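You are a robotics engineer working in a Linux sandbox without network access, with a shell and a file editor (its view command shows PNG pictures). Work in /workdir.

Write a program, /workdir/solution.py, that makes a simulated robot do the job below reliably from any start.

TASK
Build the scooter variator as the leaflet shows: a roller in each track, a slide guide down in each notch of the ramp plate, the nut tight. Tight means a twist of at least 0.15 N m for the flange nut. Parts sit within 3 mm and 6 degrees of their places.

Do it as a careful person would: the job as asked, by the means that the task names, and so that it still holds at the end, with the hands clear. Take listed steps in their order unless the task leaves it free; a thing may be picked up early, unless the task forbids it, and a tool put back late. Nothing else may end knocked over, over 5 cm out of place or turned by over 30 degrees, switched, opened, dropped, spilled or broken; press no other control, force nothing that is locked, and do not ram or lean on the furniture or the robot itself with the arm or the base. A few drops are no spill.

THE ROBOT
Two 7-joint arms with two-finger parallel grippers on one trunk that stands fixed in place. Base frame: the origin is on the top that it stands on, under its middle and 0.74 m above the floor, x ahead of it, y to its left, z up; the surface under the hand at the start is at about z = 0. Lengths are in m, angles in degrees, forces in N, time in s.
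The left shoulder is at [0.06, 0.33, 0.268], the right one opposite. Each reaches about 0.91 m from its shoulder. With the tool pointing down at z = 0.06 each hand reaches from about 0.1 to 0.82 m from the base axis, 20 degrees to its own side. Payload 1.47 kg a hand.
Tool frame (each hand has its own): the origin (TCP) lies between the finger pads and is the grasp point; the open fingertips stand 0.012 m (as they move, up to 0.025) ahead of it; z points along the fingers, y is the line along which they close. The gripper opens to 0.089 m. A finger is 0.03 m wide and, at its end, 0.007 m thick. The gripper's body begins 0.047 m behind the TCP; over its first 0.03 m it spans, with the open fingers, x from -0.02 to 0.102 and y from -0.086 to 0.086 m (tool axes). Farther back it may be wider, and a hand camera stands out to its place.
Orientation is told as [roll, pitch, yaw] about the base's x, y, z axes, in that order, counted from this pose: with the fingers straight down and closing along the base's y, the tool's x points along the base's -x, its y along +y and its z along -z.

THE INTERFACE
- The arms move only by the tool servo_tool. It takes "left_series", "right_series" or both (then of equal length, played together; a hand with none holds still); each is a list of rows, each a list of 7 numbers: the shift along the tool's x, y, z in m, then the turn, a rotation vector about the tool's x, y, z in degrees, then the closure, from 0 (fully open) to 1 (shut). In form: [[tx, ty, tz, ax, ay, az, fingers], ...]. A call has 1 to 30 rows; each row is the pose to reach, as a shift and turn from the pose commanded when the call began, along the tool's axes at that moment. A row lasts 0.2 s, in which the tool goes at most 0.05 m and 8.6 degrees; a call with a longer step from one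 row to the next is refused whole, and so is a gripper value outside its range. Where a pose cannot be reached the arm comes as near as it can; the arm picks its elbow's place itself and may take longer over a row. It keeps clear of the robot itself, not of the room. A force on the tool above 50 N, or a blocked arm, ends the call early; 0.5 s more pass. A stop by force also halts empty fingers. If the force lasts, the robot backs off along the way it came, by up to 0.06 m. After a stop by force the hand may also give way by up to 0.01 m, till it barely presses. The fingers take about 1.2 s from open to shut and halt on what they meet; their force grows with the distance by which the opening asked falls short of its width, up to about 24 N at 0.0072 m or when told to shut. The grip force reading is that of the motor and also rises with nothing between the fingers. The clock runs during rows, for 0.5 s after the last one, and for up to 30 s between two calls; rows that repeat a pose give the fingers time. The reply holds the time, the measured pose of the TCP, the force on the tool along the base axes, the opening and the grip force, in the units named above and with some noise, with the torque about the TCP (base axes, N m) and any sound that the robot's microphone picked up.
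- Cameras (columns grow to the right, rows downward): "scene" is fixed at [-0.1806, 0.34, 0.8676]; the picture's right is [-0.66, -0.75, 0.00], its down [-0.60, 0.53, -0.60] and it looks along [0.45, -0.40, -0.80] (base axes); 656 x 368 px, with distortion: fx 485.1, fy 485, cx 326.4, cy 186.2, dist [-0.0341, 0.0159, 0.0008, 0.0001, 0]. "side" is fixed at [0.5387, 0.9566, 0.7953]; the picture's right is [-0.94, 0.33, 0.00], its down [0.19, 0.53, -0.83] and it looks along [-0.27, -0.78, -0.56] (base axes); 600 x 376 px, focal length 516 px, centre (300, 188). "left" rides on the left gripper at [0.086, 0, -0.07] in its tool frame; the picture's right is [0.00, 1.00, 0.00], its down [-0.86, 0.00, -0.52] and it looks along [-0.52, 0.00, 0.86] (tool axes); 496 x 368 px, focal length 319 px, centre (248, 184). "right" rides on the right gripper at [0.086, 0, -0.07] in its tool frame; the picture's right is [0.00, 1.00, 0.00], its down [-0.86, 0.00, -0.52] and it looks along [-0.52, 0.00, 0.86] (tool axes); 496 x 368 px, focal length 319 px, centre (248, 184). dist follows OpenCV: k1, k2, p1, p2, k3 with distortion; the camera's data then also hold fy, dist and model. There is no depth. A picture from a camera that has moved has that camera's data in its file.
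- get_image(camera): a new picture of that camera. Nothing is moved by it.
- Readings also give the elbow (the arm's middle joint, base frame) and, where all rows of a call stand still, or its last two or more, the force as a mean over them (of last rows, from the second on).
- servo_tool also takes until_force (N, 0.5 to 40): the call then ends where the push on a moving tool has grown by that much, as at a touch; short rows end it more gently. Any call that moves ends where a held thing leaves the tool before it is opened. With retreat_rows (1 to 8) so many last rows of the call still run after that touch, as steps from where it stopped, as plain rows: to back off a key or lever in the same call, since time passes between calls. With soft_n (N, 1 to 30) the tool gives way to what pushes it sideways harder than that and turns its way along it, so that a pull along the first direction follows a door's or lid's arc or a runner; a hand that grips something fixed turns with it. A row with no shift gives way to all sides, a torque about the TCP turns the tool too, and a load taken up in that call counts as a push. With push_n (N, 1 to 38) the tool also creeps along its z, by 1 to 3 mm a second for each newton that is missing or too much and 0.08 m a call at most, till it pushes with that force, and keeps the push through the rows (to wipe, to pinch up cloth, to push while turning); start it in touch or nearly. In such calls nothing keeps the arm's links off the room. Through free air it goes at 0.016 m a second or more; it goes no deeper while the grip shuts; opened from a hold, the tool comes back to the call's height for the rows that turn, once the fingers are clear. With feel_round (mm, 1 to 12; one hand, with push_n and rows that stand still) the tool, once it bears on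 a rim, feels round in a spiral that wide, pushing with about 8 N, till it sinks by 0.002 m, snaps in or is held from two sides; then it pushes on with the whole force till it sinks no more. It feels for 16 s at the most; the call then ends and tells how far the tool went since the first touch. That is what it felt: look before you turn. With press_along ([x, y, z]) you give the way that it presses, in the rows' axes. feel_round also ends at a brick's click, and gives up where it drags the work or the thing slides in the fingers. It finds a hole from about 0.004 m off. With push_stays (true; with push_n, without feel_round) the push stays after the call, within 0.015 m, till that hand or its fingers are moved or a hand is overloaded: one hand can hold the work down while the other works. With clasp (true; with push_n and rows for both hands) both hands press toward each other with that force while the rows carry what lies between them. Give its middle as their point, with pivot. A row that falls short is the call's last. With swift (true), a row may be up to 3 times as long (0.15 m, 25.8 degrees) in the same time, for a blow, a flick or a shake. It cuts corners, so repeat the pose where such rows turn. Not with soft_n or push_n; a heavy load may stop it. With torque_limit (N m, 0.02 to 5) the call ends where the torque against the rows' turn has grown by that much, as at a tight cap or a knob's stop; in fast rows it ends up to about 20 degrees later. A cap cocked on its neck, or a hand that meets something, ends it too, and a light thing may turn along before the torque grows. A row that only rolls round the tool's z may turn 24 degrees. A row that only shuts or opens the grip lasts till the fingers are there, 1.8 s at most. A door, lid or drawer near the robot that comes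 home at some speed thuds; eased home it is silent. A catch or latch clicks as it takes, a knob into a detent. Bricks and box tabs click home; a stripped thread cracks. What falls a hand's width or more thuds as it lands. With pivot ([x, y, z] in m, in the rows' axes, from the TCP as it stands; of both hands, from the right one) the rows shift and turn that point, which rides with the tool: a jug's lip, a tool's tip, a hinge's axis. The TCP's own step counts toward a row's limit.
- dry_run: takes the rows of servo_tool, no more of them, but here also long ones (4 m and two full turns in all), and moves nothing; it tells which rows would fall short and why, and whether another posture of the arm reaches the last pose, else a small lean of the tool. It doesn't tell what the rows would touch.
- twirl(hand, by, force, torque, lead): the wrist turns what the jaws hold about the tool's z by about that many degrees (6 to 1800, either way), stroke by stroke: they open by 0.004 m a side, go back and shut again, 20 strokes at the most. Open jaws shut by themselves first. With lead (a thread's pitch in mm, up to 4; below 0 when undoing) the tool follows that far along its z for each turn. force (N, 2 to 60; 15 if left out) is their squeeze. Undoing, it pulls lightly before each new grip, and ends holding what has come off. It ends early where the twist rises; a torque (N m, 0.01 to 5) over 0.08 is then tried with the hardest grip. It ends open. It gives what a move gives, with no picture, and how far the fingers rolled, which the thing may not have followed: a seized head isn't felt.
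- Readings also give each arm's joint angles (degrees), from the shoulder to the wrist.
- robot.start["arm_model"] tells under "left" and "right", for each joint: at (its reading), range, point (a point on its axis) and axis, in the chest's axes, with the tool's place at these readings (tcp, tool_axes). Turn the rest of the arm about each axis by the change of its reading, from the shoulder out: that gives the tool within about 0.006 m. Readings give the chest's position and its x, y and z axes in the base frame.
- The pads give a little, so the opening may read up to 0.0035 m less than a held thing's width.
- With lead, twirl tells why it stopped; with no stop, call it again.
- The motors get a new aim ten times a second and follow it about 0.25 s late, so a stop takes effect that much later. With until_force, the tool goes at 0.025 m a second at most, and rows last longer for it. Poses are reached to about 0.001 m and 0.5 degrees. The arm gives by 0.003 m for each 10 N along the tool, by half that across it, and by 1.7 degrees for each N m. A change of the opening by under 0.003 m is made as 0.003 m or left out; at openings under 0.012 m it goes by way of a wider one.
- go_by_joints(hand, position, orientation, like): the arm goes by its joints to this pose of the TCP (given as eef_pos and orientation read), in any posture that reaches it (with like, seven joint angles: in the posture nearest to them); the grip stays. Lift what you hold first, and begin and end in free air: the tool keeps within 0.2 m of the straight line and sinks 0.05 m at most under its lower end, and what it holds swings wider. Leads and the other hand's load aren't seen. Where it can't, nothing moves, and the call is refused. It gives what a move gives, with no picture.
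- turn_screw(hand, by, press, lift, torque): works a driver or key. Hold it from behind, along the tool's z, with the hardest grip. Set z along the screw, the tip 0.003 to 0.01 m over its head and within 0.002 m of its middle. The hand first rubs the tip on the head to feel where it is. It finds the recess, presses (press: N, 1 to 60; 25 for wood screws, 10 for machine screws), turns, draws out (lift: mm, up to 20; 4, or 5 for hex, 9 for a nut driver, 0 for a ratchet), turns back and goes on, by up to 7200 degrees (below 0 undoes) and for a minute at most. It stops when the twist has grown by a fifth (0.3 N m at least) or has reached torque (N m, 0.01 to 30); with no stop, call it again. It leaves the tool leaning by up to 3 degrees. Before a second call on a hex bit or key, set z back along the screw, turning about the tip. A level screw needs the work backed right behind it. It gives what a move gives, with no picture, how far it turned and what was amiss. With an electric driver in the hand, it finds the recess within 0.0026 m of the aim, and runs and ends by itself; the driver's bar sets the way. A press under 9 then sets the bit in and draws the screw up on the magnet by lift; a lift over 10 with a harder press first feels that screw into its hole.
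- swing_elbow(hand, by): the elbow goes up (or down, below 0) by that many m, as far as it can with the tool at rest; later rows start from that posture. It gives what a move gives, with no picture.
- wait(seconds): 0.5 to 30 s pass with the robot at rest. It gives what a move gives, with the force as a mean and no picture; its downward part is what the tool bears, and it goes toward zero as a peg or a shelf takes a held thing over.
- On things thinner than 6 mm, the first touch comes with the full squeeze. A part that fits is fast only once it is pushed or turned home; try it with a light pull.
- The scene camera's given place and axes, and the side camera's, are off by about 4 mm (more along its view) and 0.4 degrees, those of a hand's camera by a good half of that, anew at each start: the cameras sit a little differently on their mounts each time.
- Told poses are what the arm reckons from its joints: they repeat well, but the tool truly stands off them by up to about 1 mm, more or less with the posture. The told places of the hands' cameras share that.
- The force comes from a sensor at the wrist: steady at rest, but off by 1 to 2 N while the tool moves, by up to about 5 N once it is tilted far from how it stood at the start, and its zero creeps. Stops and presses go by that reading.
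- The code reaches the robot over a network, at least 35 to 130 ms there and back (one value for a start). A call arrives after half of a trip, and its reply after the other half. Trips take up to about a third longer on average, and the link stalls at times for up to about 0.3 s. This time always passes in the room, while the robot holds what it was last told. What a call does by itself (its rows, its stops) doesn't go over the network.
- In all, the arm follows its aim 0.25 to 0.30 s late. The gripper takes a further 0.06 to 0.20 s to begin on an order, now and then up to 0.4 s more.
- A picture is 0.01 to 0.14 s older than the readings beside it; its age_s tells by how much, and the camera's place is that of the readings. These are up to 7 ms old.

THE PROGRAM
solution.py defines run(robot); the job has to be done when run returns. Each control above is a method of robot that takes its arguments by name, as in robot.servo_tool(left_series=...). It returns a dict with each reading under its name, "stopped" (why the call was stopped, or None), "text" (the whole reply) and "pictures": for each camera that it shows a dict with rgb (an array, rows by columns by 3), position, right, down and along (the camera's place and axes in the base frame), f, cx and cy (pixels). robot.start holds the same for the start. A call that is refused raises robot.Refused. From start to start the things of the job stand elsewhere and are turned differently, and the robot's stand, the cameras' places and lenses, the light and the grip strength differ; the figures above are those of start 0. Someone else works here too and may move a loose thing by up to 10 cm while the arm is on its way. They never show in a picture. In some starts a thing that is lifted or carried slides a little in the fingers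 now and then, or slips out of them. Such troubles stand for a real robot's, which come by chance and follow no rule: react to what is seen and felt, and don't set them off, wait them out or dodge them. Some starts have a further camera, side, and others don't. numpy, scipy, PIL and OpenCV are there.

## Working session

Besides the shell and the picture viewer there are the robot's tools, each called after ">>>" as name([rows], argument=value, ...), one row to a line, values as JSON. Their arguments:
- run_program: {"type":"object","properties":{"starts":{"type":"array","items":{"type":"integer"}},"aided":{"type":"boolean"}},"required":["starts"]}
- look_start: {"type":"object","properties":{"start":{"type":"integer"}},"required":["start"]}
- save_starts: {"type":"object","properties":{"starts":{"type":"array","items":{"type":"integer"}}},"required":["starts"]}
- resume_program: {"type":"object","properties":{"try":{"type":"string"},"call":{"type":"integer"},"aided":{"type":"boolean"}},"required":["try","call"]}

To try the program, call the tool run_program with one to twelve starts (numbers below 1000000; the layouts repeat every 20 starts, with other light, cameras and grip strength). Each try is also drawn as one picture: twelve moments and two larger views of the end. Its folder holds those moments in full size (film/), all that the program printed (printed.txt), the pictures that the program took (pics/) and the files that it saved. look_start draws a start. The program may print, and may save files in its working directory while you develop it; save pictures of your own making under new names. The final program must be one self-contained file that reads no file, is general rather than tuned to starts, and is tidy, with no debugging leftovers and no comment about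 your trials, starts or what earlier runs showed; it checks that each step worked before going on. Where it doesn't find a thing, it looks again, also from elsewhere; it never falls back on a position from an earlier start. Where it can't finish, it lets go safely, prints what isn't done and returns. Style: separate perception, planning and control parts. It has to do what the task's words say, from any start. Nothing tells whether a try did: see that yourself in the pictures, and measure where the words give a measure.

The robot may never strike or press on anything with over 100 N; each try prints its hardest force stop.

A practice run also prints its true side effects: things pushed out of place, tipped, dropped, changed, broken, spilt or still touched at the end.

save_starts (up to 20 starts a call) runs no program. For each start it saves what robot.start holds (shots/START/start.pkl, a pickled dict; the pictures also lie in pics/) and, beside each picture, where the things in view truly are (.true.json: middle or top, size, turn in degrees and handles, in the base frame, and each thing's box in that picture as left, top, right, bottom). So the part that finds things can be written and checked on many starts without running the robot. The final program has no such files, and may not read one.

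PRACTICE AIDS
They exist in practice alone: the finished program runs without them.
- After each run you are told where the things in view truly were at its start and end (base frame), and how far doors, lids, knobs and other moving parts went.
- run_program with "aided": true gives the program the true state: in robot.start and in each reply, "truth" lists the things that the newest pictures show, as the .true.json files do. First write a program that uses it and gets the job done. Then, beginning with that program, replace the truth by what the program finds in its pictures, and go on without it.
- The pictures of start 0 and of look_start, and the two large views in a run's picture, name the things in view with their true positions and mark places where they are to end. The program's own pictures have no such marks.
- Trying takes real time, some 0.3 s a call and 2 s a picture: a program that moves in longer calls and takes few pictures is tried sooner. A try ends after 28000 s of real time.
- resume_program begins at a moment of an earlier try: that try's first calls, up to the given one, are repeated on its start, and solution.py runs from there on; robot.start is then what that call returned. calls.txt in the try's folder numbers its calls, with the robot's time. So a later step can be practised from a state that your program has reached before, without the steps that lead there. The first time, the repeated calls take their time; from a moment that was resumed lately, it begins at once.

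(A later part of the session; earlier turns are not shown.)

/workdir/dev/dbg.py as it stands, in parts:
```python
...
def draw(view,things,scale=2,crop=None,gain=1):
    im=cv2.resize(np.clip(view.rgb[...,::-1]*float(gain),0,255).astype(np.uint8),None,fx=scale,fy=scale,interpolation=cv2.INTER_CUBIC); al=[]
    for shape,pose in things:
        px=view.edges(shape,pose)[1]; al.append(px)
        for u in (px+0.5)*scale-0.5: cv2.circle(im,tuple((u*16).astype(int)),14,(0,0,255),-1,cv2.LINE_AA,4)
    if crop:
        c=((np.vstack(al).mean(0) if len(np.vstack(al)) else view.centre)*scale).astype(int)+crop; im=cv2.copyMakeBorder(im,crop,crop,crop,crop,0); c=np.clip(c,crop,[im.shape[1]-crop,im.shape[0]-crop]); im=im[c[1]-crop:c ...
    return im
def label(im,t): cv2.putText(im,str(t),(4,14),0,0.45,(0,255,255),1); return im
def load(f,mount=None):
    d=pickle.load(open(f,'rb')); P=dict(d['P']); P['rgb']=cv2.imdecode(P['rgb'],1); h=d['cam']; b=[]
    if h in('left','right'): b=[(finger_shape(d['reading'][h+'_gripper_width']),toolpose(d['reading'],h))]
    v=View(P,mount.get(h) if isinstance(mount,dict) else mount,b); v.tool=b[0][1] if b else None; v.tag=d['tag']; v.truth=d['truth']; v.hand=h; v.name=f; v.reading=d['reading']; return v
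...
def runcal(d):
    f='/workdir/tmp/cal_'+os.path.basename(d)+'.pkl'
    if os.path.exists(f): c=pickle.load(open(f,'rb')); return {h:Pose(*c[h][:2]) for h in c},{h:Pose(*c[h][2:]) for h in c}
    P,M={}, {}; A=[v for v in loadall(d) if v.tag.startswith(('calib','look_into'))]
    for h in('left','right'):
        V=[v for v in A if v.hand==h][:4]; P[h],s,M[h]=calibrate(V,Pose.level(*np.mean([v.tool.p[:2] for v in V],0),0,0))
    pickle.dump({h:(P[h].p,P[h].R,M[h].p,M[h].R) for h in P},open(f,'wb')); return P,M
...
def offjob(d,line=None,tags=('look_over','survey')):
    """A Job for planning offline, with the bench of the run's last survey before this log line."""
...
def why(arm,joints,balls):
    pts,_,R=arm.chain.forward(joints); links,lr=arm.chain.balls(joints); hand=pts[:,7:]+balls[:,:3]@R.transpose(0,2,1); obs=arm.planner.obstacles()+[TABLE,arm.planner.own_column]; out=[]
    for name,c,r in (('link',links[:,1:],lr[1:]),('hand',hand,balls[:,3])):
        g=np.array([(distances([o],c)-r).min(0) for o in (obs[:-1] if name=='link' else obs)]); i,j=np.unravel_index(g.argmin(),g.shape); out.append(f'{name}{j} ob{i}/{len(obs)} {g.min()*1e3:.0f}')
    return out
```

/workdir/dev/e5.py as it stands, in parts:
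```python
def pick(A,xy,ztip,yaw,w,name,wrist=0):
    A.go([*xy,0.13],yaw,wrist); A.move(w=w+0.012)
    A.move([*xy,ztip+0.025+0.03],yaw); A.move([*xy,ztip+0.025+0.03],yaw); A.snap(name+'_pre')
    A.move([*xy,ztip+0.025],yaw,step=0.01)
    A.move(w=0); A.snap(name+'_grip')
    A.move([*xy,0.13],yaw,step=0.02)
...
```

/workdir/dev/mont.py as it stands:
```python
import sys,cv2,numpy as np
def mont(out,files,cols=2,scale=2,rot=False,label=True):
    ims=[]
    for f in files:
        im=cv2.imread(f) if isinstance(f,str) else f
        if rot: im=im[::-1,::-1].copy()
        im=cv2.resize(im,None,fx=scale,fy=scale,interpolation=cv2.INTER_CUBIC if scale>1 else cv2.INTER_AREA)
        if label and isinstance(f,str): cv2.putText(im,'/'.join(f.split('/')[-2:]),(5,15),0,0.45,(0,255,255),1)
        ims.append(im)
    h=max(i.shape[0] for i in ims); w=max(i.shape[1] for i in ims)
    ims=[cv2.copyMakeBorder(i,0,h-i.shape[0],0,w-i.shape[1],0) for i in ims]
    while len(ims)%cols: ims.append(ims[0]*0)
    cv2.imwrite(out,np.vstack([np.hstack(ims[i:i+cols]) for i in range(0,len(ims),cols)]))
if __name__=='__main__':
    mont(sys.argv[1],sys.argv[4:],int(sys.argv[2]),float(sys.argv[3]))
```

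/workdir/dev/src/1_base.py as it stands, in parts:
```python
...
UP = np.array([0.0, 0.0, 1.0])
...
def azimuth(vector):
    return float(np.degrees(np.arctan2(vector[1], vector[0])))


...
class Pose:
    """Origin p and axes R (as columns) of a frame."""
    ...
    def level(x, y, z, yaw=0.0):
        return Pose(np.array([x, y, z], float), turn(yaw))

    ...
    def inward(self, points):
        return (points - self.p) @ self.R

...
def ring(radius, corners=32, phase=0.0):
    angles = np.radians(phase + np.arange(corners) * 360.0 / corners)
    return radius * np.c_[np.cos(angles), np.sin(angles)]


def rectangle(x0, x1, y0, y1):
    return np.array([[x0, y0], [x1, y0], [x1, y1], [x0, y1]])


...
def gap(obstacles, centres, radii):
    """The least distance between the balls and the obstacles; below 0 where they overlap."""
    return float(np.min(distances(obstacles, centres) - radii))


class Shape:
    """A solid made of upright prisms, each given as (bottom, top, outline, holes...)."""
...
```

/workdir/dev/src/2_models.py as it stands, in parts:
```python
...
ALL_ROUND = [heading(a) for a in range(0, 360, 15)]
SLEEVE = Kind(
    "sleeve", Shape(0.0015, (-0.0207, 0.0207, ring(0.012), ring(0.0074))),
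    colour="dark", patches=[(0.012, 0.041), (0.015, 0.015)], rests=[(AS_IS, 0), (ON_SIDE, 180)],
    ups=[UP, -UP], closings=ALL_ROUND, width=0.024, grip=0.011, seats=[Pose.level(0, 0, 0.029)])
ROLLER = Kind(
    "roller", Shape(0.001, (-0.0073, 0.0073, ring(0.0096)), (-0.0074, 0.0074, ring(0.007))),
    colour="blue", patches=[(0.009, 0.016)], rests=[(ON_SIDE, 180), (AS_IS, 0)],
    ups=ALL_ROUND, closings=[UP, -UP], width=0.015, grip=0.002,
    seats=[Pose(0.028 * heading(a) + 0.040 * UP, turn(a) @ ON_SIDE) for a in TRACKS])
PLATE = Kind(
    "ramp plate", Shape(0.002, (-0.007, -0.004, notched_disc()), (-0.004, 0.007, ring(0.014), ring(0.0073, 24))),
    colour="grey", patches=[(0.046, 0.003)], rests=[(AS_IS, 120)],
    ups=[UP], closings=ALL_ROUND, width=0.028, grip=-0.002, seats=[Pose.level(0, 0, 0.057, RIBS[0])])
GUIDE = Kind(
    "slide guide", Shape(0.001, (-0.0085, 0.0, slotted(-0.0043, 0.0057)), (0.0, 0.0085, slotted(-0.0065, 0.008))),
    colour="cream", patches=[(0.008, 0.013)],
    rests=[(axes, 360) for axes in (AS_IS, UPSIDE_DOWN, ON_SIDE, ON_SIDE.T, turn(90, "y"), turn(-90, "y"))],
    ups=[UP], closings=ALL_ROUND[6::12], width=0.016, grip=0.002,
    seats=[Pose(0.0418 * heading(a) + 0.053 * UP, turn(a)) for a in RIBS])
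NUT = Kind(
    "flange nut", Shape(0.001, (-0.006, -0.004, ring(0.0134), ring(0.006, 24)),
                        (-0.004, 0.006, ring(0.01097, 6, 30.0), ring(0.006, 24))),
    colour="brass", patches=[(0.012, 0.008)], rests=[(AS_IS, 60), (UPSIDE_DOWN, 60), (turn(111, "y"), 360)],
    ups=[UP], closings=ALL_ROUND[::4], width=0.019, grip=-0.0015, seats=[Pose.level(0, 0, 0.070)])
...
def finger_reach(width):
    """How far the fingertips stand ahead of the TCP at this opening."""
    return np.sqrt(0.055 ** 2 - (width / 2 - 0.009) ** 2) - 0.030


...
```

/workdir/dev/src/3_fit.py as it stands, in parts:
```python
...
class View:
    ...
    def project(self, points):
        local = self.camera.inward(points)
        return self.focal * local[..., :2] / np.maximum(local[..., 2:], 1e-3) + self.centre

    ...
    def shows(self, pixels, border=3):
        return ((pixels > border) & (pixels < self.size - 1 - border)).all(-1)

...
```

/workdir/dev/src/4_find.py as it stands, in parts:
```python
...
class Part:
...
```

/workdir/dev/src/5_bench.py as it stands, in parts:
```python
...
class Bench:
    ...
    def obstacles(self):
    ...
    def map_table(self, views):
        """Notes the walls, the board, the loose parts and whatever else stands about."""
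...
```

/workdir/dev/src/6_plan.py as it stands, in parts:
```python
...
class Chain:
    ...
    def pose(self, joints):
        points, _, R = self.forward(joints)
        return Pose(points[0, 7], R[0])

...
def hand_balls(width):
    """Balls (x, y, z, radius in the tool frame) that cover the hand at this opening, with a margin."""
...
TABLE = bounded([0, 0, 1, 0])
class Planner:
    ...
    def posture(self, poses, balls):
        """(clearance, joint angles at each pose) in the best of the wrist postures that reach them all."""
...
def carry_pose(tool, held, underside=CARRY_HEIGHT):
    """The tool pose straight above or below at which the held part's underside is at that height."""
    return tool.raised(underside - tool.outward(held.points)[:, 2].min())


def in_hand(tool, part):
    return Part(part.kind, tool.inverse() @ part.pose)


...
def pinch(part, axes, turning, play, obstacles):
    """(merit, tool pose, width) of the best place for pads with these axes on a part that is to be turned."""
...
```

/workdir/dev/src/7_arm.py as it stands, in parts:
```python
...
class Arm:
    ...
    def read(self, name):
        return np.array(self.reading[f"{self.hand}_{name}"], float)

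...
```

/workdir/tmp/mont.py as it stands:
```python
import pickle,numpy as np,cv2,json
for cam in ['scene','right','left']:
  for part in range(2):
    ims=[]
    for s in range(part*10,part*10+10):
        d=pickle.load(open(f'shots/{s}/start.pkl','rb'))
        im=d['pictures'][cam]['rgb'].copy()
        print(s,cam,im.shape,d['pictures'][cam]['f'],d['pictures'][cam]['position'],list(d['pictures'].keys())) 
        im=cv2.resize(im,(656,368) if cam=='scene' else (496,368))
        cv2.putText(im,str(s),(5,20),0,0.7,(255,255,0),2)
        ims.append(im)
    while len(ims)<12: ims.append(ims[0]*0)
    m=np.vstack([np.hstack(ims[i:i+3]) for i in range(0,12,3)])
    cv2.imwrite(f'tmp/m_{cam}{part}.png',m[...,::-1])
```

```bash
cd /workdir && cat dev/shim.py dev/hook.py dev/mk.sh dev/rep.py dev/lg.sh dev/ed.py; cat dev/dbg.py; cat dev/raw.py
```

```text
# ---- development only ----
import pickle as _pickle, time as _time
class Logged:
    def __init__(s,robot): s.r=robot; s.start=robot.start; s.Refused=robot.Refused; s.last=robot.start; s.n=0; s.f=open('log.txt','w'); s.tag=''; s.calls=0
    def __getattr__(s,name):
        def call(**kw):
            s.calls+=1
            try: o=getattr(s.r,name)(**kw)
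            except s.r.Refused as e:
                s.f.write(f'{s.calls} {name} REFUSED {e} {kw}\n'); s.f.flush(); raise
            if name=='get_image':
                s.n+=1; c=kw['camera']; P=dict(o['pictures'][c]); P['rgb']=cv2.imencode('.png',P['rgb'])[1]
                _pickle.dump(dict(P=P,cam=c,tag=s.tag,truth=o.get('truth'),reading={k:v for k,v in s.last.items() if k not in('pictures','text')}),open(f'v{s.n:03d}.pkl','wb'))
                s.f.write(f'{s.calls} picture {s.n} {c} {s.tag}\n')
            elif name!='dry_run':
                s.last=o; h=kw.get('hand') or ('left' if 'left_series' in kw else 'right')
                extra={k:v for k,v in kw.items() if k not in('hand','like','position','orientation') and 'series' not in k}
                s.f.write(f"{s.calls} t={o['t']} {name[:5]} {h[0]} {o[h+'_eef_pos']} {o[h+'_orientation']} F{o[h+'_wrist_force']} w={o[h+'_gripper_width']} J{np.round(o[h+'_joint angles']).astype(int).tolist()} {extra or ''} {o.get('fingers rolled','')} {o['stopped'] or ''}\n")
            s.f.flush(); return o
        return call
_run=run
def _fmt(p): return f"{(p.p*1e3).round(1).tolist()} {Rotation.from_matrix(p.R).as_euler('xyz',degrees=True).round(1).tolist()}"
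def run(robot):
    robot=Logged(robot); G=globals()
    def say(*a): robot.f.write('   # '+' '.join(map(str,a))+'\n'); robot.f.flush()
    def hook(name,fn):
        old=G[name]
        def new(*a,**k):
            r=old(*a,**k)
            try: fn(r,*a,**k)
            except Exception as e: say('hook',name,repr(e))
            return r
        G[name]=new
    def rel(a,b): return f"d{((a.p-b.p)*1e3).round(1).tolist()} r{Rotation.from_matrix(a.R@b.R.T).as_rotvec(degrees=True).round(1).tolist()}"
    hook('locate',lambda r,views,kind,*a,**k: len(views)<3 and say('locate',kind.name,_fmt(r.pose),round(r.score,2)))
    hook('refit_held',lambda r,view,held,tool,lifted: say('held' if lifted else 'grip',held.kind.name,(held.pose.p*1e3).round(1),rel(r.pose,held.pose),round(r.score,2)))
    hook('refit_seated',lambda r,views,kind,seat,*a: say('seated',kind.name,rel(r.pose,seat),round(r.score,2)))
    hook('find_pulley',lambda r,*a: say('pulley',_fmt(r[0]),round(r[1],2)))
    hook('calibrate',lambda r,*a: say('calib',_fmt(r[0]),round(r[1],2)))
    G['print']=lambda *a: (say('PRINT',*a),__builtins__['print'](*a) if isinstance(__builtins__,dict) else __builtins__.print(*a))
    def tagged(cls,name):
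        old=getattr(cls,name)
        def new(self,*a,**k):
            before=robot.tag; robot.tag=name+''.join(' '+getattr(x,'kind',x).name for x in a if isinstance(x,(Kind,Part)))
            try: return old(self,*a,**k)
            finally: robot.tag=before
        setattr(cls,name,new)
    for n in [n for n in vars(Job) if not n.startswith('_') and callable(vars(Job)[n]) and not isinstance(vars(Job)[n],staticmethod)]: tagged(Job,n)
    om=Arm.move
    def move(self,pose,*a,**k):
        r=om(self,pose,*a,**k); say('off',((self.pose.p-pose.p)*1e3).round(1).tolist()); return r
    Arm.move=move
    ou=Bench.map_table
    def update(self,*a,**k):
        ou(self,*a,**k); say('loose',[(p.kind.name[:6],(p.pose.p*1e3).round().astype(int).tolist(),float(round(p.score,2))) for p in self.loose])
    Bench.map_table=update
    _run(robot)
#!/bin/bash
cd /workdir; cat dev/src/[1-9]*.py > solution.py
[ "$1" = final ] || cat dev/shim.py dev/hook.py $1 >> solution.py
python3 -c "import solution" && wc -l solution.py
"""One short report for each run folder."""
import sys,re,glob,numpy as np
for d in sorted(sum((glob.glob(f'runs/{a}*') for a in sys.argv[1:]),[])):
    L=open(d+'/log.txt').read().splitlines(); lo={}; se={}; he={}; flips=0; prev={}; stops=[]; ev=[]; cal=[]; F=0
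    for n,l in enumerate(L):
        if m:=re.match(r'   # locate (\D+) \[.* ([\d.]+)$',l): lo.setdefault(m[1].split()[-1][:3],[]).append(float(m[2]))
        elif m:=re.match(r'   # seated (\D+) d\[(.*?)\].* ([\d.]+)$',l): se.setdefault(m[1].split()[-1][:3],[]).append((float(m[3]),np.linalg.norm(eval(m[2]))))
        elif m:=re.match(r'   # held (\D+) \[.*d\[(.*?)\].* ([\d.]+)$',l): he.setdefault(m[1].split()[-1][:3],[]).append((float(m[3]),np.linalg.norm(eval(m[2]))))
        elif m:=re.match(r'   # (calib|pulley).* ([\d.]+)$',l): cal.append(m[2])
        elif 'PRINT' in l and 'is built' not in l: ev.append(f'{n+1}:'+l[11:].replace('Setback: ','')[:70])
        elif 'REFUSED' in l: ev.append(f'{n+1}:REFUSED')
        elif m:=re.match(r'\d+ t=\S+ (\w+) (\w) \[(.*?)\] .*F\[(.*?)\].*J\[(.*?)\](.*)',l):
            f=abs(eval(m[5])[4])>90; flips+=f and not prev.get(m[2]); prev[m[2]]=f; F=max(F,np.linalg.norm(eval(m[4])))
    print(d[5:],'cal',*cal,'| loc',*[f'{k}{min(v):.2f}' for k,v in lo.items()],'| held',*[f'{k}{len(v)}:{min(a for a,b in v):.2f}/{max(b for a,b in v):.1f}' for k,v in he.items()],
          '| seat',*[f'{k}{min(a for a,b in v):.2f}/{max(b for a,b in v):.1f}' for k,v in se.items()],f'| flips {flips} F {F:.0f}')
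    if ev: print('    ',*ev)
#!/bin/bash
# lg.sh run from to : compact log
grep -n "" /workdir/runs/$1*/log.txt | sed -n "$2,$3p" | grep -v "# off" | sed -e 's/J\[[^]]*\]//' -e 's/t=[0-9.]* //' -e "s/{'until_force': \([0-9]*\)}/uf\1/" -e 's/, /,/g' -e 's/  */ /g' | cut -c1-${4:-150}
B,M,F,D,N,L,A,J=[f'/workdir/dev/src/{x}.py' for x in('1_base','2_models','3_fit','4_find','5_bench','6_plan','7_arm','8_job')]
H='/workdir/dev/hook.py'
def sub(p,a,b,n=1):
    s=open(p).read(); assert s.count(a)>=1,(p,a); open(p,'w').write(s.replace(a,b,n))
def between(p,a,b,new):
    s=open(p).read(); i=s.index(a); j=s.index(b,i) if b else len(s); open(p,'w').write(s[:i]+new+s[j:])
import sys,os,glob,pickle,time,numpy as np,cv2
sys.path.insert(0,'/workdir/dev')
from mont import mont
np.set_printoptions(precision=4,suppress=True,linewidth=170)
for _f in sorted(glob.glob('/workdir/dev/src/[1-8]*.py')): exec(compile(open(_f).read(),_f,'exec'))
def toolpose(o,h): return Pose(np.array(o[h+'_eef_pos']),Rotation.from_euler('xyz',o[h+'_orientation'],degrees=True).as_matrix()@DOWN)
def draw(view,things,scale=2,crop=None,gain=1):
    im=cv2.resize(np.clip(view.rgb[...,::-1]*float(gain),0,255).astype(np.uint8),None,fx=scale,fy=scale,interpolation=cv2.INTER_CUBIC); al=[]
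    for shape,pose in things:
        px=view.edges(shape,pose)[1]; al.append(px)
        for u in (px+0.5)*scale-0.5: cv2.circle(im,tuple((u*16).astype(int)),14,(0,0,255),-1,cv2.LINE_AA,4)
    if crop:
        c=((np.vstack(al).mean(0) if len(np.vstack(al)) else view.centre)*scale).astype(int)+crop; im=cv2.copyMakeBorder(im,crop,crop,crop,crop,0); c=np.clip(c,crop,[im.shape[1]-crop,im.shape[0]-crop]); im=im[c[1]-crop:c[1]+crop,c[0]-crop:c[0]+crop].copy()
    return im
def label(im,t): cv2.putText(im,str(t),(4,14),0,0.45,(0,255,255),1); return im
def load(f,mount=None):
    d=pickle.load(open(f,'rb')); P=dict(d['P']); P['rgb']=cv2.imdecode(P['rgb'],1); h=d['cam']; b=[]
    if h in('left','right'): b=[(finger_shape(d['reading'][h+'_gripper_width']),toolpose(d['reading'],h))]
    v=View(P,mount.get(h) if isinstance(mount,dict) else mount,b); v.tool=b[0][1] if b else None; v.tag=d['tag']; v.truth=d['truth']; v.hand=h; v.name=f; v.reading=d['reading']; return v
def loadall(d,tag='',mount=None): return [v for v in (load(f,mount) for f in sorted(glob.glob(d+'/v*.pkl'))) if v.tag.startswith(tag)]
def sheet(V,out='tmp/a.png',cols=4,scale=1): mont(out,[label(np.ascontiguousarray(v.rgb[:368,:496,::-1]),v.name[5:]+' '+v.tag) for v in V],cols,scale)
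KIND={'steel sleeve':'sleeve','roller weight':'roller','ramp plate':'plate','slide guide':'guide','flange nut':'nut'}
KD={'sleeve':SLEEVE,'roller':ROLLER,'plate':PLATE,'guide':GUIDE,'nut':NUT}; SH={k:v.shape for k,v in KD.items()}
def truepose(t):
    k=KIND[t['name']]; p=Pose.level(*t['centre'],t['yaw'])
    if k=='roller' and t['tilt']>45: p=Pose(p.p,p.R@turn(90,'x'))
    return p
def truths(V):
    T={}
    for v in V:
        for t in v.truth or []:
            if t['name'] in KIND: T[(t['name'],tuple(t['centre']))]=(KIND[t['name']],truepose(t))
    return list(T.values())
RUNS=sorted(glob.glob('/workdir/runs/01[234]_*'))
def cal(d):
    c=pickle.load(open('/workdir/tmp/cal.pkl','rb'))[d]; return {h:Pose(*c[h][:2]) for h in c},{h:Pose(*c[h][2:]) for h in c}
def runcal(d):
    f='/workdir/tmp/cal_'+os.path.basename(d)+'.pkl'
    if os.path.exists(f): c=pickle.load(open(f,'rb')); return {h:Pose(*c[h][:2]) for h in c},{h:Pose(*c[h][2:]) for h in c}
    P,M={}, {}; A=[v for v in loadall(d) if v.tag.startswith(('calib','look_into'))]
    for h in('left','right'):
        V=[v for v in A if v.hand==h][:4]; P[h],s,M[h]=calibrate(V,Pose.level(*np.mean([v.tool.p[:2] for v in V],0),0,0))
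    pickle.dump({h:(P[h].p,P[h].R,M[h].p,M[h].R) for h in P},open(f,'wb')); return P,M
import re,types
def offjob(d,line=None,tags=('look_over','survey')):
    """A Job for planning offline, with the bench of the run's last survey before this log line."""
    n=int(d.split('start')[-1]); st=pickle.load(open(f'/workdir/shots/{n%20}/start.pkl','rb'))
    job=Job(types.SimpleNamespace(start=st)); P,Mt=runcal(d); L=open(d+'/log.txt').read().splitlines()[:line]
    pics=[int(m[1]) for l in L if (m:=re.match(r'\d+ picture (\d+) \w+ (look_over|survey)',l))]; last=[pics.pop()]
    while pics and last[-1]-pics[-1]==1: last.append(pics.pop())
    job.bench.pulley=P['left']
    for a in job.arms:
        job.pulley[a]=P[a.hand]; a.mount=Mt[a.hand]; s=a.planner.side; a.aim=Pose.tool(0.33,s*0.36,0.32,-110*s)
        a.reading=dict(st); a.reading.update({a.hand+'_joint angles':a.chain.solve(a.aim),a.hand+'_eef_pos':a.aim.p,a.hand+'_orientation':[0,0,-110*s],a.hand+'_gripper_width':0.03})
    job.views=[load(d+f'/v{i:03d}.pkl',Mt) for i in last]
    return job
def why(arm,joints,balls):
    pts,_,R=arm.chain.forward(joints); links,lr=arm.chain.balls(joints); hand=pts[:,7:]+balls[:,:3]@R.transpose(0,2,1); obs=arm.planner.obstacles()+[TABLE,arm.planner.own_column]; out=[]
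    for name,c,r in (('link',links[:,1:],lr[1:]),('hand',hand,balls[:,3])):
        g=np.array([(distances([o],c)-r).min(0) for o in (obs[:-1] if name=='link' else obs)]); i,j=np.unravel_index(g.argmin(),g.shape); out.append(f'{name}{j} ob{i}/{len(obs)} {g.min()*1e3:.0f}')
    return out
import numpy as np, pickle, cv2
class Raw:
    """tool-frame offsets from the resumed pose"""
    def __init__(s,robot,hand,closure=1.0): s.r=robot; s.h=hand; s.at=np.zeros(3); s.c=closure; s.o=robot.start
    def g(s,k): return np.array(s.o[s.h+'_'+k])
    def go(s,to,step=0.03,**kw):
        d=np.array(to,float)-s.at; n=int(np.clip(np.ceil(np.linalg.norm(d)/step),1,29)); z0=s.g('eef_pos')[2]
        s.o=s.r.servo_tool(**{s.h+'_series':[[*(d*min(i,n)/n).tolist(),0,0,0,s.c] for i in range(1,n+2)]},**kw)
        s.at=s.at+d if not s.o['stopped'] else s.at+d*((z0-s.g('eef_pos')[2])/d[2] if abs(d[2])>1e-6 else 1)
        return s.o['stopped']
    def near(s,name):
        o=s.r.get_image(camera=s.h); p=s.g('eef_pos')-[0,0,0.025]
        return min((t for t in o['truth'] if t['name']==name),key=lambda t:np.linalg.norm(t['centre']-p),default=None)
```

```bash
cd /workdir && python3 dev/rep.py 020 && grep -n "PRINT\|locate flange\|loose" runs/020_start7/log.txt | tail -40 | cut -c1-200
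```

```text
020_start10 cal 0.38 0.59 0.57 | loc sle0.52 rol0.48 pla0.70 gui0.58 nut0.55 | held sle1:0.48/0.1 rol12:0.56/1.5 pla1:0.66/0.3 gui3:0.28/1.1 nut3:0.50/0.4 | seat sle0.16/0.9 rol0.43/1.4 pla0.45/0.5 gui0.43/0.6 nut0.53/0.6 | flips 0 F 4
020_start11 cal 0.3 0.61 0.56 | loc sle0.50 rol0.48 pla0.66 gui0.20 nut0.60 | held sle1:0.42/0.4 rol6:0.46/1.4 pla1:0.69/0.4 gui3:0.46/0.4 nut1:0.70/0.3 | seat sle0.17/0.6 rol0.31/1.4 pla0.48/0.5 gui0.09/2.8 nut0.59/0.2 | flips 0 F 6
     385:the slide guide isn't where it was seen.
020_start13 cal 0.44 0.59 0.6 | loc sle0.64 rol0.56 pla0.77 gui0.63 nut0.76 | held sle1:0.57/0.4 rol7:0.48/1.2 pla1:0.74/0.1 gui3:0.61/0.9 nut1:0.68/0.3 | seat sle0.20/1.2 rol0.08/2.2 pla0.53/0.8 gui0.61/0.8 nut0.71/0.4 | flips 5 F 7
     130:REFUSED 131:REFUSED 133:REFUSED 134:REFUSED 135:the left arm cannot go on: it found no way there; nothing moved.
020_start7 cal 0.48 0.57 0.53 | loc sle0.37 rol0.52 pla0.56 gui0.60 nut0.30 | held sle1:0.50/0.4 rol10:0.37/1.7 pla1:0.64/0.5 gui4:0.44/0.5 nut5:0.34/0.6 | seat sle0.15/0.4 rol0.42/1.0 pla0.45/0.5 gui0.46/0.9 nut0.50/0.2 | flips 3 F 3
     560:no hand can take the flange nut. 596:no hand can take the flange nut. 648:no hand can take the flange nut. 698:no hand can take the flange nut. 750:no hand can take the flange nut. 800:no hand can take the flange nut.
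34:   # loose [('ramp p', [387, -255, 9], 0.43), ('roller', [197, 222, 16], 0.61), ('roller', [247, 246, 16], 0.6), ('roller', [288, 167, 16], 0.57), ('roller', [237, 141, 16], 0.55), ('roller', [268,
554:   # locate flange nut [134.6, -33.7, 6.0] [0.0, 0.0, 25.7] 0.6
559:   # locate flange nut [134.4, -33.7, 7.0] [0.8, 0.9, 25.9] 0.58
560:   # PRINT Setback: no hand can take the flange nut.
583:   # loose [('flange', [135, -25, 6], 0.63)]
587:   # locate flange nut [134.2, -34.1, 6.0] [0.0, 0.0, 26.0] 0.73
590:   # locate flange nut [134.3, -34.0, 5.6] [0.8, 0.6, 25.7] 0.62
595:   # locate flange nut [134.1, -34.1, 6.0] [1.1, 1.1, 26.0] 0.64
596:   # PRINT Setback: no hand can take the flange nut.
638:   # loose [('flange', [131, -32, 6], 0.34)]
642:   # locate flange nut [134.8, -34.0, 6.0] [0.0, 0.0, 25.0] 0.38
647:   # locate flange nut [134.8, -34.2, 6.9] [1.0, 1.6, 26.3] 0.48
648:   # PRINT Setback: no hand can take the flange nut.
689:   # loose [('flange', [133, -28, 7], 0.25)]
692:   # locate flange nut [134.5, -34.3, 6.0] [0.0, 0.0, 25.7] 0.46
697:   # locate flange nut [134.3, -34.0, 6.2] [0.1, 1.3, 26.4] 0.48
698:   # PRINT Setback: no hand can take the flange nut.
740:   # loose [('flange', [131, -32, 6], 0.34)]
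744:   # locate flange nut [134.6, -34.0, 6.0] [0.0, 0.0, 28.0] 0.39
749:   # locate flange nut [134.6, -34.1, 6.7] [1.0, 1.7, 26.9] 0.47
750:   # PRINT Setback: no hand can take the flange nut.
791:   # loose [('flange', [131, -32, 6], 0.32)]
794:   # locate flange nut [134.7, -34.4, 6.0] [0.0, 0.0, 26.9] 0.51
799:   # locate flange nut [134.4, -34.4, 6.7] [-0.1, 1.0, 26.8] 0.47
800:   # PRINT Setback: no hand can take the flange nut.
842:   # loose [('flange', [131, -32, 6], 0.38)]
846:   # locate flange nut [134.8, -34.5, 6.0] [0.0, 0.0, 20.5] 0.3
851:   # locate flange nut [134.6, -34.2, 6.4] [0.6, 1.7, 27.1] 0.39
934:   # PRINT The variator is built and its nut is tight.
```

```bash
cd /workdir && dev/lg.sh 020_start7 838 934 170
```

```text
838:614 go_by l [0.3541,-0.0108,0.1353] [-0.1,0.0,85.8] F[0.3,-0.1,-0.1] w=0.0312 
839:615 picture 197 left look_into_pulley
840:616 go_by l [0.3543,-0.0105,0.1348] [-0.2,-0.1,-4.2] F[0.0,-0.1,0.1] w=0.0312 
841:617 picture 198 left look_into_pulley
842: # loose [('flange',[131,-32,6],0.38)]
843:618 go_by l [0.3296,0.3595,0.3197] [0.3,0.1,-110.1] F[0.1,0.0,0.0] w=0.0312 
844:619 go_by r [0.1514,-0.067,0.1348] [0.0,-0.1,120.0] F[0.0,0.0,0.3] w=0.0312 
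845:620 picture 199 right examine flange nut
846: # locate flange nut [134.8,-34.5,6.0] [0.0,0.0,20.5] 0.3
847:621 go_by r [0.1351,-0.0345,0.117] [0.1,-0.3,170.8] F[0.1,0.0,-0.2] w=0.0312 
848:622 servo r [0.1351,-0.0351,0.0573] [0.1,-0.3,170.6] F[-0.1,0.4,-0.3] w=0.0312 uf8 
850:623 picture 200 right examine flange nut
851: # locate flange nut [134.6,-34.2,6.4] [0.6,1.7,27.1] 0.39
852:624 servo r [0.1352,-0.0348,0.0439] [-0.3,0.0,179.1] F[0.1,0.3,0.3] w=0.0312 
854:625 servo r [0.1348,-0.0348,0.0298] [-0.3,0.0,179.1] F[0.2,0.3,0.2] w=0.0312 uf6 
856:626 servo r [0.1348,-0.0348,0.0298] [-0.3,0.0,179.1] F[0.0,0.4,0.4] w=0.0192 
857:627 picture 201 right take flange nut
858: # grip flange nut [-0.4 0. 23.8] d[-0.6,0.1,0.0] r[-0.0,0.0,-0.0] 0.58
859:628 servo r [0.1344,-0.0347,0.1174] [0.0,0.1,179.0] F[-0.1,0.2,-0.4] w=0.0192 
861:629 go_by r [0.3545,-0.0095,0.1287] [-0.4,-0.1,-150.0] F[0.2,0.0,-0.1] w=0.0192 
862:630 servo r [0.3546,-0.0099,0.1167] [-0.4,-0.1,-150.1] F[0.2,0.0,-0.1] w=0.0192 
864:631 picture 202 right line_up
865: # held flange nut [-1. 0.1 23.8] d[0.0,0.2,0.4] r[-0.0,-0.0,0.0] 0.34
866:632 servo r [0.3545,-0.0097,0.1091] [-0.4,-0.1,-150.1] F[0.3,0.1,-0.4] w=0.0192 uf8 
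868:633 servo r [0.3543,-0.0099,0.1092] [-0.4,-0.1,-150.1] F[0.1,0.2,-0.2] w=0.0192 
870:634 servo r [0.3552,-0.0091,0.1094] [-0.4,-0.1,-150.1] F[0.0,0.3,-0.1] w=0.0192 
872:635 servo r [0.3553,-0.0094,0.1064] [-0.4,-0.1,-150.1] F[0.1,0.0,0.1] w=0.0192 uf4 stopped in row 4 (right hand): the force on the tool changed by as much as was aske
874:636 servo r [0.3546,-0.0099,0.1175] [-0.4,-0.1,-150.1] F[0.0,0.0,-0.1] w=0.0192 
876:637 picture 203 right line_up
877: # held flange nut [-1. 0.4 24.2] d[0.0,-0.3,0.2] r[0.0,-0.0,-0.0] 0.44
878:638 servo r [0.3547,-0.0112,0.1095] [-0.4,-0.1,-150.1] F[0.1,0.2,0.0] w=0.0192 uf8 
880:639 servo r [0.3557,-0.0102,0.1095] [-0.4,-0.1,-150.1] F[-0.2,0.2,-0.2] w=0.0192 
882:640 servo r [0.3555,-0.012,0.1091] [-0.4,-0.1,-150.1] F[0.0,0.2,-0.3] w=0.0192 
884:641 servo r [0.3557,-0.0113,0.1063] [-0.5,-0.1,-150.1] F[-0.7,0.5,-0.1] w=0.0192 uf4 stopped in row 5 (right hand): the force on the tool changed by as much as was as
886:642 servo r [0.3545,-0.0105,0.118] [-0.4,-0.1,-150.1] F[0.1,0.0,-0.1] w=0.0192 
888:643 picture 204 right line_up
889: # held flange nut [-1. 0.1 24.4] d[-0.0,-0.3,-0.5] r[0.0,-0.0,-0.0] 0.63
890:644 servo r [0.3549,-0.0087,0.1094] [-0.4,-0.1,-150.1] F[-0.1,0.0,0.1] w=0.0192 uf8 
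892:645 servo r [0.3544,-0.0104,0.1092] [-0.4,-0.1,-150.1] F[-0.1,0.0,-0.3] w=0.0192 
894:646 servo r [0.3548,-0.0087,0.109] [-0.4,-0.1,-150.0] F[-0.1,-0.3,-0.3] w=0.0192 
896:647 servo r [0.3551,-0.0085,0.1067] [-0.4,-0.1,-150.1] F[0.0,-0.1,0.5] w=0.0192 uf4 stopped in row 4 (right hand): the force on the tool changed by as much as was ask
898:648 servo r [0.3545,-0.0091,0.1176] [-0.4,-0.1,-150.1] F[0.3,0.0,-0.2] w=0.0192 
900:649 picture 205 right line_up
901: # held flange nut [-1. -0.2 23.9] d[0.0,0.2,0.1] r[0.0,0.0,0.0] 0.41
902:650 servo r [0.3564,-0.0091,0.109] [-0.4,-0.1,-150.1] F[0.0,0.1,0.0] w=0.0192 uf8 
904:651 servo r [0.3564,-0.009,0.1091] [-0.4,-0.1,-150.1] F[-0.1,0.0,0.1] w=0.0192 
906:652 servo r [0.3557,-0.0096,0.1091] [-0.4,-0.1,-150.1] F[-0.2,0.2,0.1] w=0.0192 
908:653 servo r [0.3556,-0.0096,0.1059] [-0.4,-0.1,-150.1] F[-0.2,-0.1,-0.2] w=0.0192 uf4 stopped in row 4 (right hand): the force on the tool changed by as much as was a
910:654 servo r [0.3562,-0.0089,0.1175] [-0.4,-0.1,-150.1] F[-0.2,0.2,-0.1] w=0.0192 
912:655 picture 206 right line_up
913: # held flange nut [-1. -0. 23.9] d[-0.0,-0.3,0.2] r[0.0,-0.0,-0.0] 0.59
914:656 servo r [0.3539,-0.0111,0.1094] [-0.4,-0.1,-150.1] F[0.0,0.4,0.0] w=0.0192 uf8 
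916:657 servo r [0.3547,-0.0103,0.1093] [-0.4,-0.1,-150.1] F[-0.2,0.4,-0.3] w=0.0192 
918:658 servo r [0.3537,-0.0111,0.1091] [-0.4,-0.1,-150.1] F[-0.2,0.3,-0.4] w=0.0192 
920:659 servo r [0.3547,-0.0106,0.101] [-0.4,0.0,-150.1] F[0.5,0.6,0.2] w=0.0192 uf4 stopped in row 7 (right hand): the force on the tool changed by as much as was asked;
922:660 twirl r [0.3542,-0.0103,0.0975] [-0.8,-0.3,70.4] F[0.2,0.1,0.2] w=0.0292 {'by': 1080,'force': 15,'torque': 0.3,'lead': 1.25} 1040.0 
923:661 twirl r [0.3542,-0.0104,0.0937] [-0.9,0.3,79.8] F[0.2,0.2,0.1] w=0.0292 {'by': 1080,'force': 15,'torque': 0.3,'lead': 1.25} 890.0 
924:662 twirl r [0.3549,-0.0095,0.0928] [0.9,0.5,-131.9] F[0.3,0.0,0.2] w=0.0292 {'by': 1080,'force': 15,'torque': 0.3,'lead': 1.25} 262.0 the twist at the wrist rose to 
925:663 servo r [0.3549,-0.0095,0.0928] [0.9,0.5,-132.0] F[0.3,-0.2,0.1] w=0.0352 
926:664 servo r [0.3544,-0.0097,0.1351] [0.9,0.6,-131.9] F[0.1,0.3,-0.1] w=0.0352 
928:665 go_by r [0.3539,-0.0102,0.1351] [0.1,0.0,-87.4] F[0.0,0.0,0.0] w=0.0352 
929:666 picture 207 right look_into_pulley
930:667 go_by r [0.3538,-0.0101,0.1349] [0.2,-0.1,-177.6] F[0.2,0.1,0.0] w=0.0352 
931:668 picture 208 right look_into_pulley
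932: # seated flange nut d[0.0,0.2,0.1] r[-0.2,0.7,15.8] 0.5
933:669 go_by r [0.3303,-0.3602,0.32] [-0.2,-0.2,109.8] F[0.2,0.1,0.2] w=0.0352 
934: # PRINT The variator is built and its nut is tight.
```

View /workdir/runs/020_start7/film.png

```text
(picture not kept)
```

```bash
cd /workdir && cat dev/inhand.py; python3 dev/inhand.py 020 2>&1 | cut -c1-260 | tail -30; sed -n '630,640p' runs/020_start7/calls.txt | cut -c1-150
```

```text
exec(open('dev/dbg.py').read())
import re
for d in sorted(sum((glob.glob(f'runs/{a}*') for a in sys.argv[1:]),[])):
    out=[]; L=open(d+'/log.txt').read().splitlines()
    for i,l in enumerate(L):
        m=re.match(r'\d+ picture (\d+) \w+ line_up',l)
        if not m: continue
        D=pickle.load(open(d+f'/v{int(m[1]):03d}.pkl','rb'))
        h=re.match(r'   # held (\D+) \[(.*?)\] d\[(.*?)\].* ([\d.]+)$',L[i+1]); p0=np.array(h[2].split(),float); dd=np.array(eval(h[3]))
        T=toolpose(D['reading'],D['cam']); tip=T.outward(np.array([0,0,0.025]))
        for t in [t for t in D['truth'] if t['name'] in KIND and np.linalg.norm(t['centre']-tip)<0.02]:
            q=T.inward(np.array(t['centre']))*1e3-p0
            out.append(f"{m[1]}{h[1][:3]}(x{q[0]:.1f} z{q[2]:.1f} t{t['tilt']:.0f}|{dd[2]:.1f} {h[4]})")
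    print(d[5:],' '.join(out))
020_start10 18sle(x0.3 z0.5 t0|0.0 0.48) 24rol(x1.3 z-1.1 t90|0.2 0.72) 25rol(x1.3 z-0.6 t90|0.8 0.71) 26rol(x1.4 z-1.2 t90|-0.9 0.56) 32rol(x0.9 z-0.5 t90|0.8 0.66) 38rol(x0.5 z-0.1 t90|0.0 0.6) 39rol(x0.9 z-0.8 t90|-0.4 0.74) 40rol(x0.2 z-0.3 t90|0.5 0.64) 4
020_start11 18sle(x-0.3 z-0.4 t0|-0.3 0.42) 24rol(x0.3 z-0.5 t90|0.1 0.59) 30rol(x0.5 z-1.0 t90|-0.6 0.49) 36rol(x0.5 z-1.0 t90|-1.4 0.69) 42rol(x-0.1 z-0.4 t90|0.4 0.46) 48rol(x-0.5 z-0.2 t90|-0.7 0.7) 54rol(x-0.6 z-0.5 t90|-1.1 0.57) 60ram(x-0.0 z-0.4 t0|-0.
020_start13 18sle(x-0.8 z-0.6 t0|-0.4 0.57) 24rol(x1.1 z-1.2 t90|-0.5 0.5) 25rol(x1.8 z-0.6 t90|1.1 0.68) 42rol(x0.6 z-0.7 t90|-0.8 0.48) 48rol(x1.3 z-0.4 t90|0.9 0.64) 54rol(x1.3 z-0.8 t90|0.6 0.77) 60rol(x0.6 z-0.7 t90|-1.2 0.81) 66rol(x1.3 z-0.4 t90|0.7 0.7
020_start7 18sle(x-0.0 z-0.4 t0|-0.3 0.5) 24rol(x0.4 z-0.3 t90|0.2 0.37) 30rol(x-0.0 z0.2 t90|0.1 0.78) 36rol(x1.1 z0.2 t90|-0.1 0.45) 42rol(x0.1 z0.0 t90|-1.4 0.51) 43rol(x-0.3 z1.2 t90|0.3 0.62) 44rol(x-0.5 z0.9 t90|-0.7 0.53) 50rol(x-0.3 z-0.2 t90|-1.7 0.62
630 976.8 s servo_tool
631 976.9 s get_image
632 978.1 s servo_tool
633 979.1 s servo_tool
634 980.1 s servo_tool
635 981.5 s servo_tool
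636 982.5 s servo_tool
637 982.5 s get_image
638 983.8 s servo_tool
639 984.8 s servo_tool
640 985.8 s servo_tool
```

```bash
cd /workdir && cat > tmp/t1.py <<'E'
exec(open('dev/dbg.py').read())
job=offjob('runs/020_start7',590)
for k in (SLEEVE,ROLLER,PLATE,GUIDE):
    for i,s in enumerate(k.seats): job.bench.built[k,i]=s
job.bench.map_table(job.views); print(len(job.bench.fixed),[(p.kind.name,p.pose.p) for p in job.bench.loose]); job.bench.loose=[]
part=Part(NUT,Pose.level(0.1345,-0.034,0.006,26))
for arm in job.arms:
  for cl in NUT.closings:
    y,z=part.pose.R@cl,-UP
    tool=Pose(part.pose.p-z*(NUT.grip+finger_reach(NUT.width)),np.array([np.cross(y,z),y,z]).T)
    above=carry_pose(tool,in_hand(tool,part)); balls=hand_balls(NUT.width+0.012)
    c,j=arm.planner.posture([above,tool],balls)
    print(arm.hand,round(tool.yaw),round(c*1e3,1),j is not None and (j[0].round(),why(arm,j,balls)))
E
python3 tmp/t1.py
```

```text
69 [('flange nut', array([ 0.1352, -0.0252,  0.006 ]))]
left -64 -12.2 (array([  78.,   -9.,    0.,  146.,    0.,   42., -166.]), ['link5 ob2/120 4', 'hand44 ob1/120 -12'])
left -4 -36.0 (array([  78.,   -9.,    0.,  147.,    0.,   42., -106.]), ['link5 ob2/120 4', 'hand44 ob1/120 -36'])
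left 56 -11.5 (array([ 78.,  -9.,   0., 147.,   0.,  42., -46.]), ['link5 ob2/120 4', 'hand20 ob1/120 -12'])
left -244 -11.1 (array([ 78.,  -9.,   0., 146.,   0.,  42.,  14.]), ['link5 ob2/120 4', 'hand21 ob1/120 -11'])
left -184 -0.9 (array([ 78.,  -9.,   0., 146.,   0.,  42.,  74.]), ['link5 ob2/120 4', 'hand46 ob1/120 -1'])
left -124 -11.5 (array([ 78.,  -9.,   0., 146.,   0.,  42., 134.]), ['link5 ob2/120 4', 'hand42 ob1/120 -12'])
right -64 -12.2 (array([ 76., -22.,  -0., 159.,   0.,  43., -40.]), ['link5 ob2/120 1', 'hand44 ob1/120 -12'])
right -4 -36.0 (array([  76.,  -22.,   -0.,  159.,    0.,   43., -100.]), ['link5 ob2/120 1', 'hand44 ob1/120 -36'])
right 56 -11.5 (array([  76.,  -22.,   -0.,  159.,    0.,   43., -160.]), ['link5 ob2/120 1', 'hand20 ob1/120 -12'])
right -244 -11.1 (array([ 76., -22.,  -0., 159.,   0.,  43., 140.]), ['link5 ob2/120 1', 'hand21 ob1/120 -11'])
right -184 -0.9 (array([ 76., -22.,  -0., 159.,   0.,  43.,  80.]), ['link5 ob2/120 1', 'hand46 ob1/120 -1'])
right -124 -11.5 (array([ 76., -22.,  -0., 159.,   0.,  43.,  20.]), ['link5 ob2/120 1', 'hand42 ob1/120 -12'])
```

```bash
cd /workdir && cat >> tmp/t1.py <<'E'
print()
obs=job.bench.obstacles()
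nearby = [o for o in obs if gap([o], part.pose.p, 0) < 0.15] + [TABLE]
for cl in ALL_ROUND[::2]:
    y=part.pose.R@cl
    for pitch in (0,20,-20,40):
        m,tool,w=pinch(part,Pose.tool(0,0,0,azimuth(y)-90,pitch).R,0,0.003,nearby)
        s=''
        if tool:
            for arm in job.arms:
                balls=hand_balls(w+0.006); c,j=arm.planner.posture([carry_pose(tool,in_hand(tool,part)),tool],balls); s+=f' {arm.hand[0]} {c*1e3:.0f} {j is not None and why(arm,j,balls)}'
        print(round(azimuth(y)-90),pitch,round(m,2),round(w,4),s)
E
python3 tmp/t1.py | tail -48; python3 dev/inhand.py 020_start7 | cut -c700-
```

```text
-64 0 -inf 0.0268 
-64 20 -inf 0.0268 
-64 -20 -inf 0.0268 
-64 40 -inf 0.0268 
-34 0 -inf 0.0267 
-34 20 -inf 0.0267 
-34 -20 -inf 0.0267 
-34 40 -inf 0.0267 
-4 0 -inf 0.0267 
-4 20 -inf 0.0267 
-4 -20 -inf 0.0267 
-4 40 -inf 0.0267 
26 0 -inf 0.0268 
26 20 -inf 0.0268 
26 -20 -inf 0.0268 
26 40 -inf 0.0268 
56 0 -inf 0.0267 
56 20 -inf 0.0267 
56 -20 -inf 0.0267 
56 40 -inf 0.0267 
86 0 -inf 0.0267 
86 20 -inf 0.0267 
86 -20 -inf 0.0267 
86 40 -inf 0.0267 
-244 0 -inf 0.0268 
-244 20 -inf 0.0268 
-244 -20 -inf 0.0268 
-244 40 -inf 0.0268 
-214 0 -inf 0.0267 
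-214 20 -inf 0.0267 
-214 -20 -inf 0.0267 
-214 40 -inf 0.0267 
-184 0 -inf 0.0267 
-184 20 -inf 0.0267 
-184 -20 -inf 0.0267 
-184 40 -inf 0.0267 
-154 0 -inf 0.0268 
-154 20 -inf 0.0268 
-154 -20 -inf 0.0268 
-154 40 -inf 0.0268 
-124 0 -inf 0.0267 
-124 20 -inf 0.0267 
-124 -20 -inf 0.0267 
-124 40 -inf 0.0267 
-94 0 -inf 0.0267 
-94 20 -inf 0.0267 
-94 -20 -inf 0.0267 
-94 40 -inf 0.0267 
```

```bash
cd /workdir && cat > tmp/t2.py <<'E'
exec(open('dev/dbg.py').read())
d='runs/020_start7'; P,Mt=runcal(d)
V=[load(f'{d}/v{i:03d}.pkl',Mt) for i in range(88,201)]
mast=Shape(0.004,(0,0.08,ring(0.055)),(0.0,0.125,rectangle(-0.09,0.075,-0.03,0.03)),(0.125,0.4,rectangle(-0.2,0.015,-0.02,0.02)))
good=[v for v in V if v.shows(v.project(np.array([[0.05,0,0.06]])),40).all() and (v.camera.inward(np.array([0.05,0,0.06]))[2]>0)]
seen=[];pick=[]
for v in good:
    if all(np.linalg.norm(v.camera.p-p)>0.03 for p in seen): seen.append(v.camera.p); pick.append(v)
print([(v.name[-8:],v.camera.p.round(2)) for v in pick])
ims=[]
for v in pick[:6]:
    v.blocks=[]; ims.append(label(draw(v,[(mast,Pose.level(0,0,0))],1.3,gain=1.5),v.name[-8:]))
mont('tmp/a.png',ims,3,1)
E
python3 tmp/t2.py
```

```text
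[('v098.pkl', array([ 0.06, -0.06,  0.18])), ('v099.pkl', array([0.2 , 0.07, 0.2 ])), ('v119.pkl', array([ 0.19, -0.14,  0.21])), ('v139.pkl', array([ 0.13, -0.15,  0.2 ]))]
```

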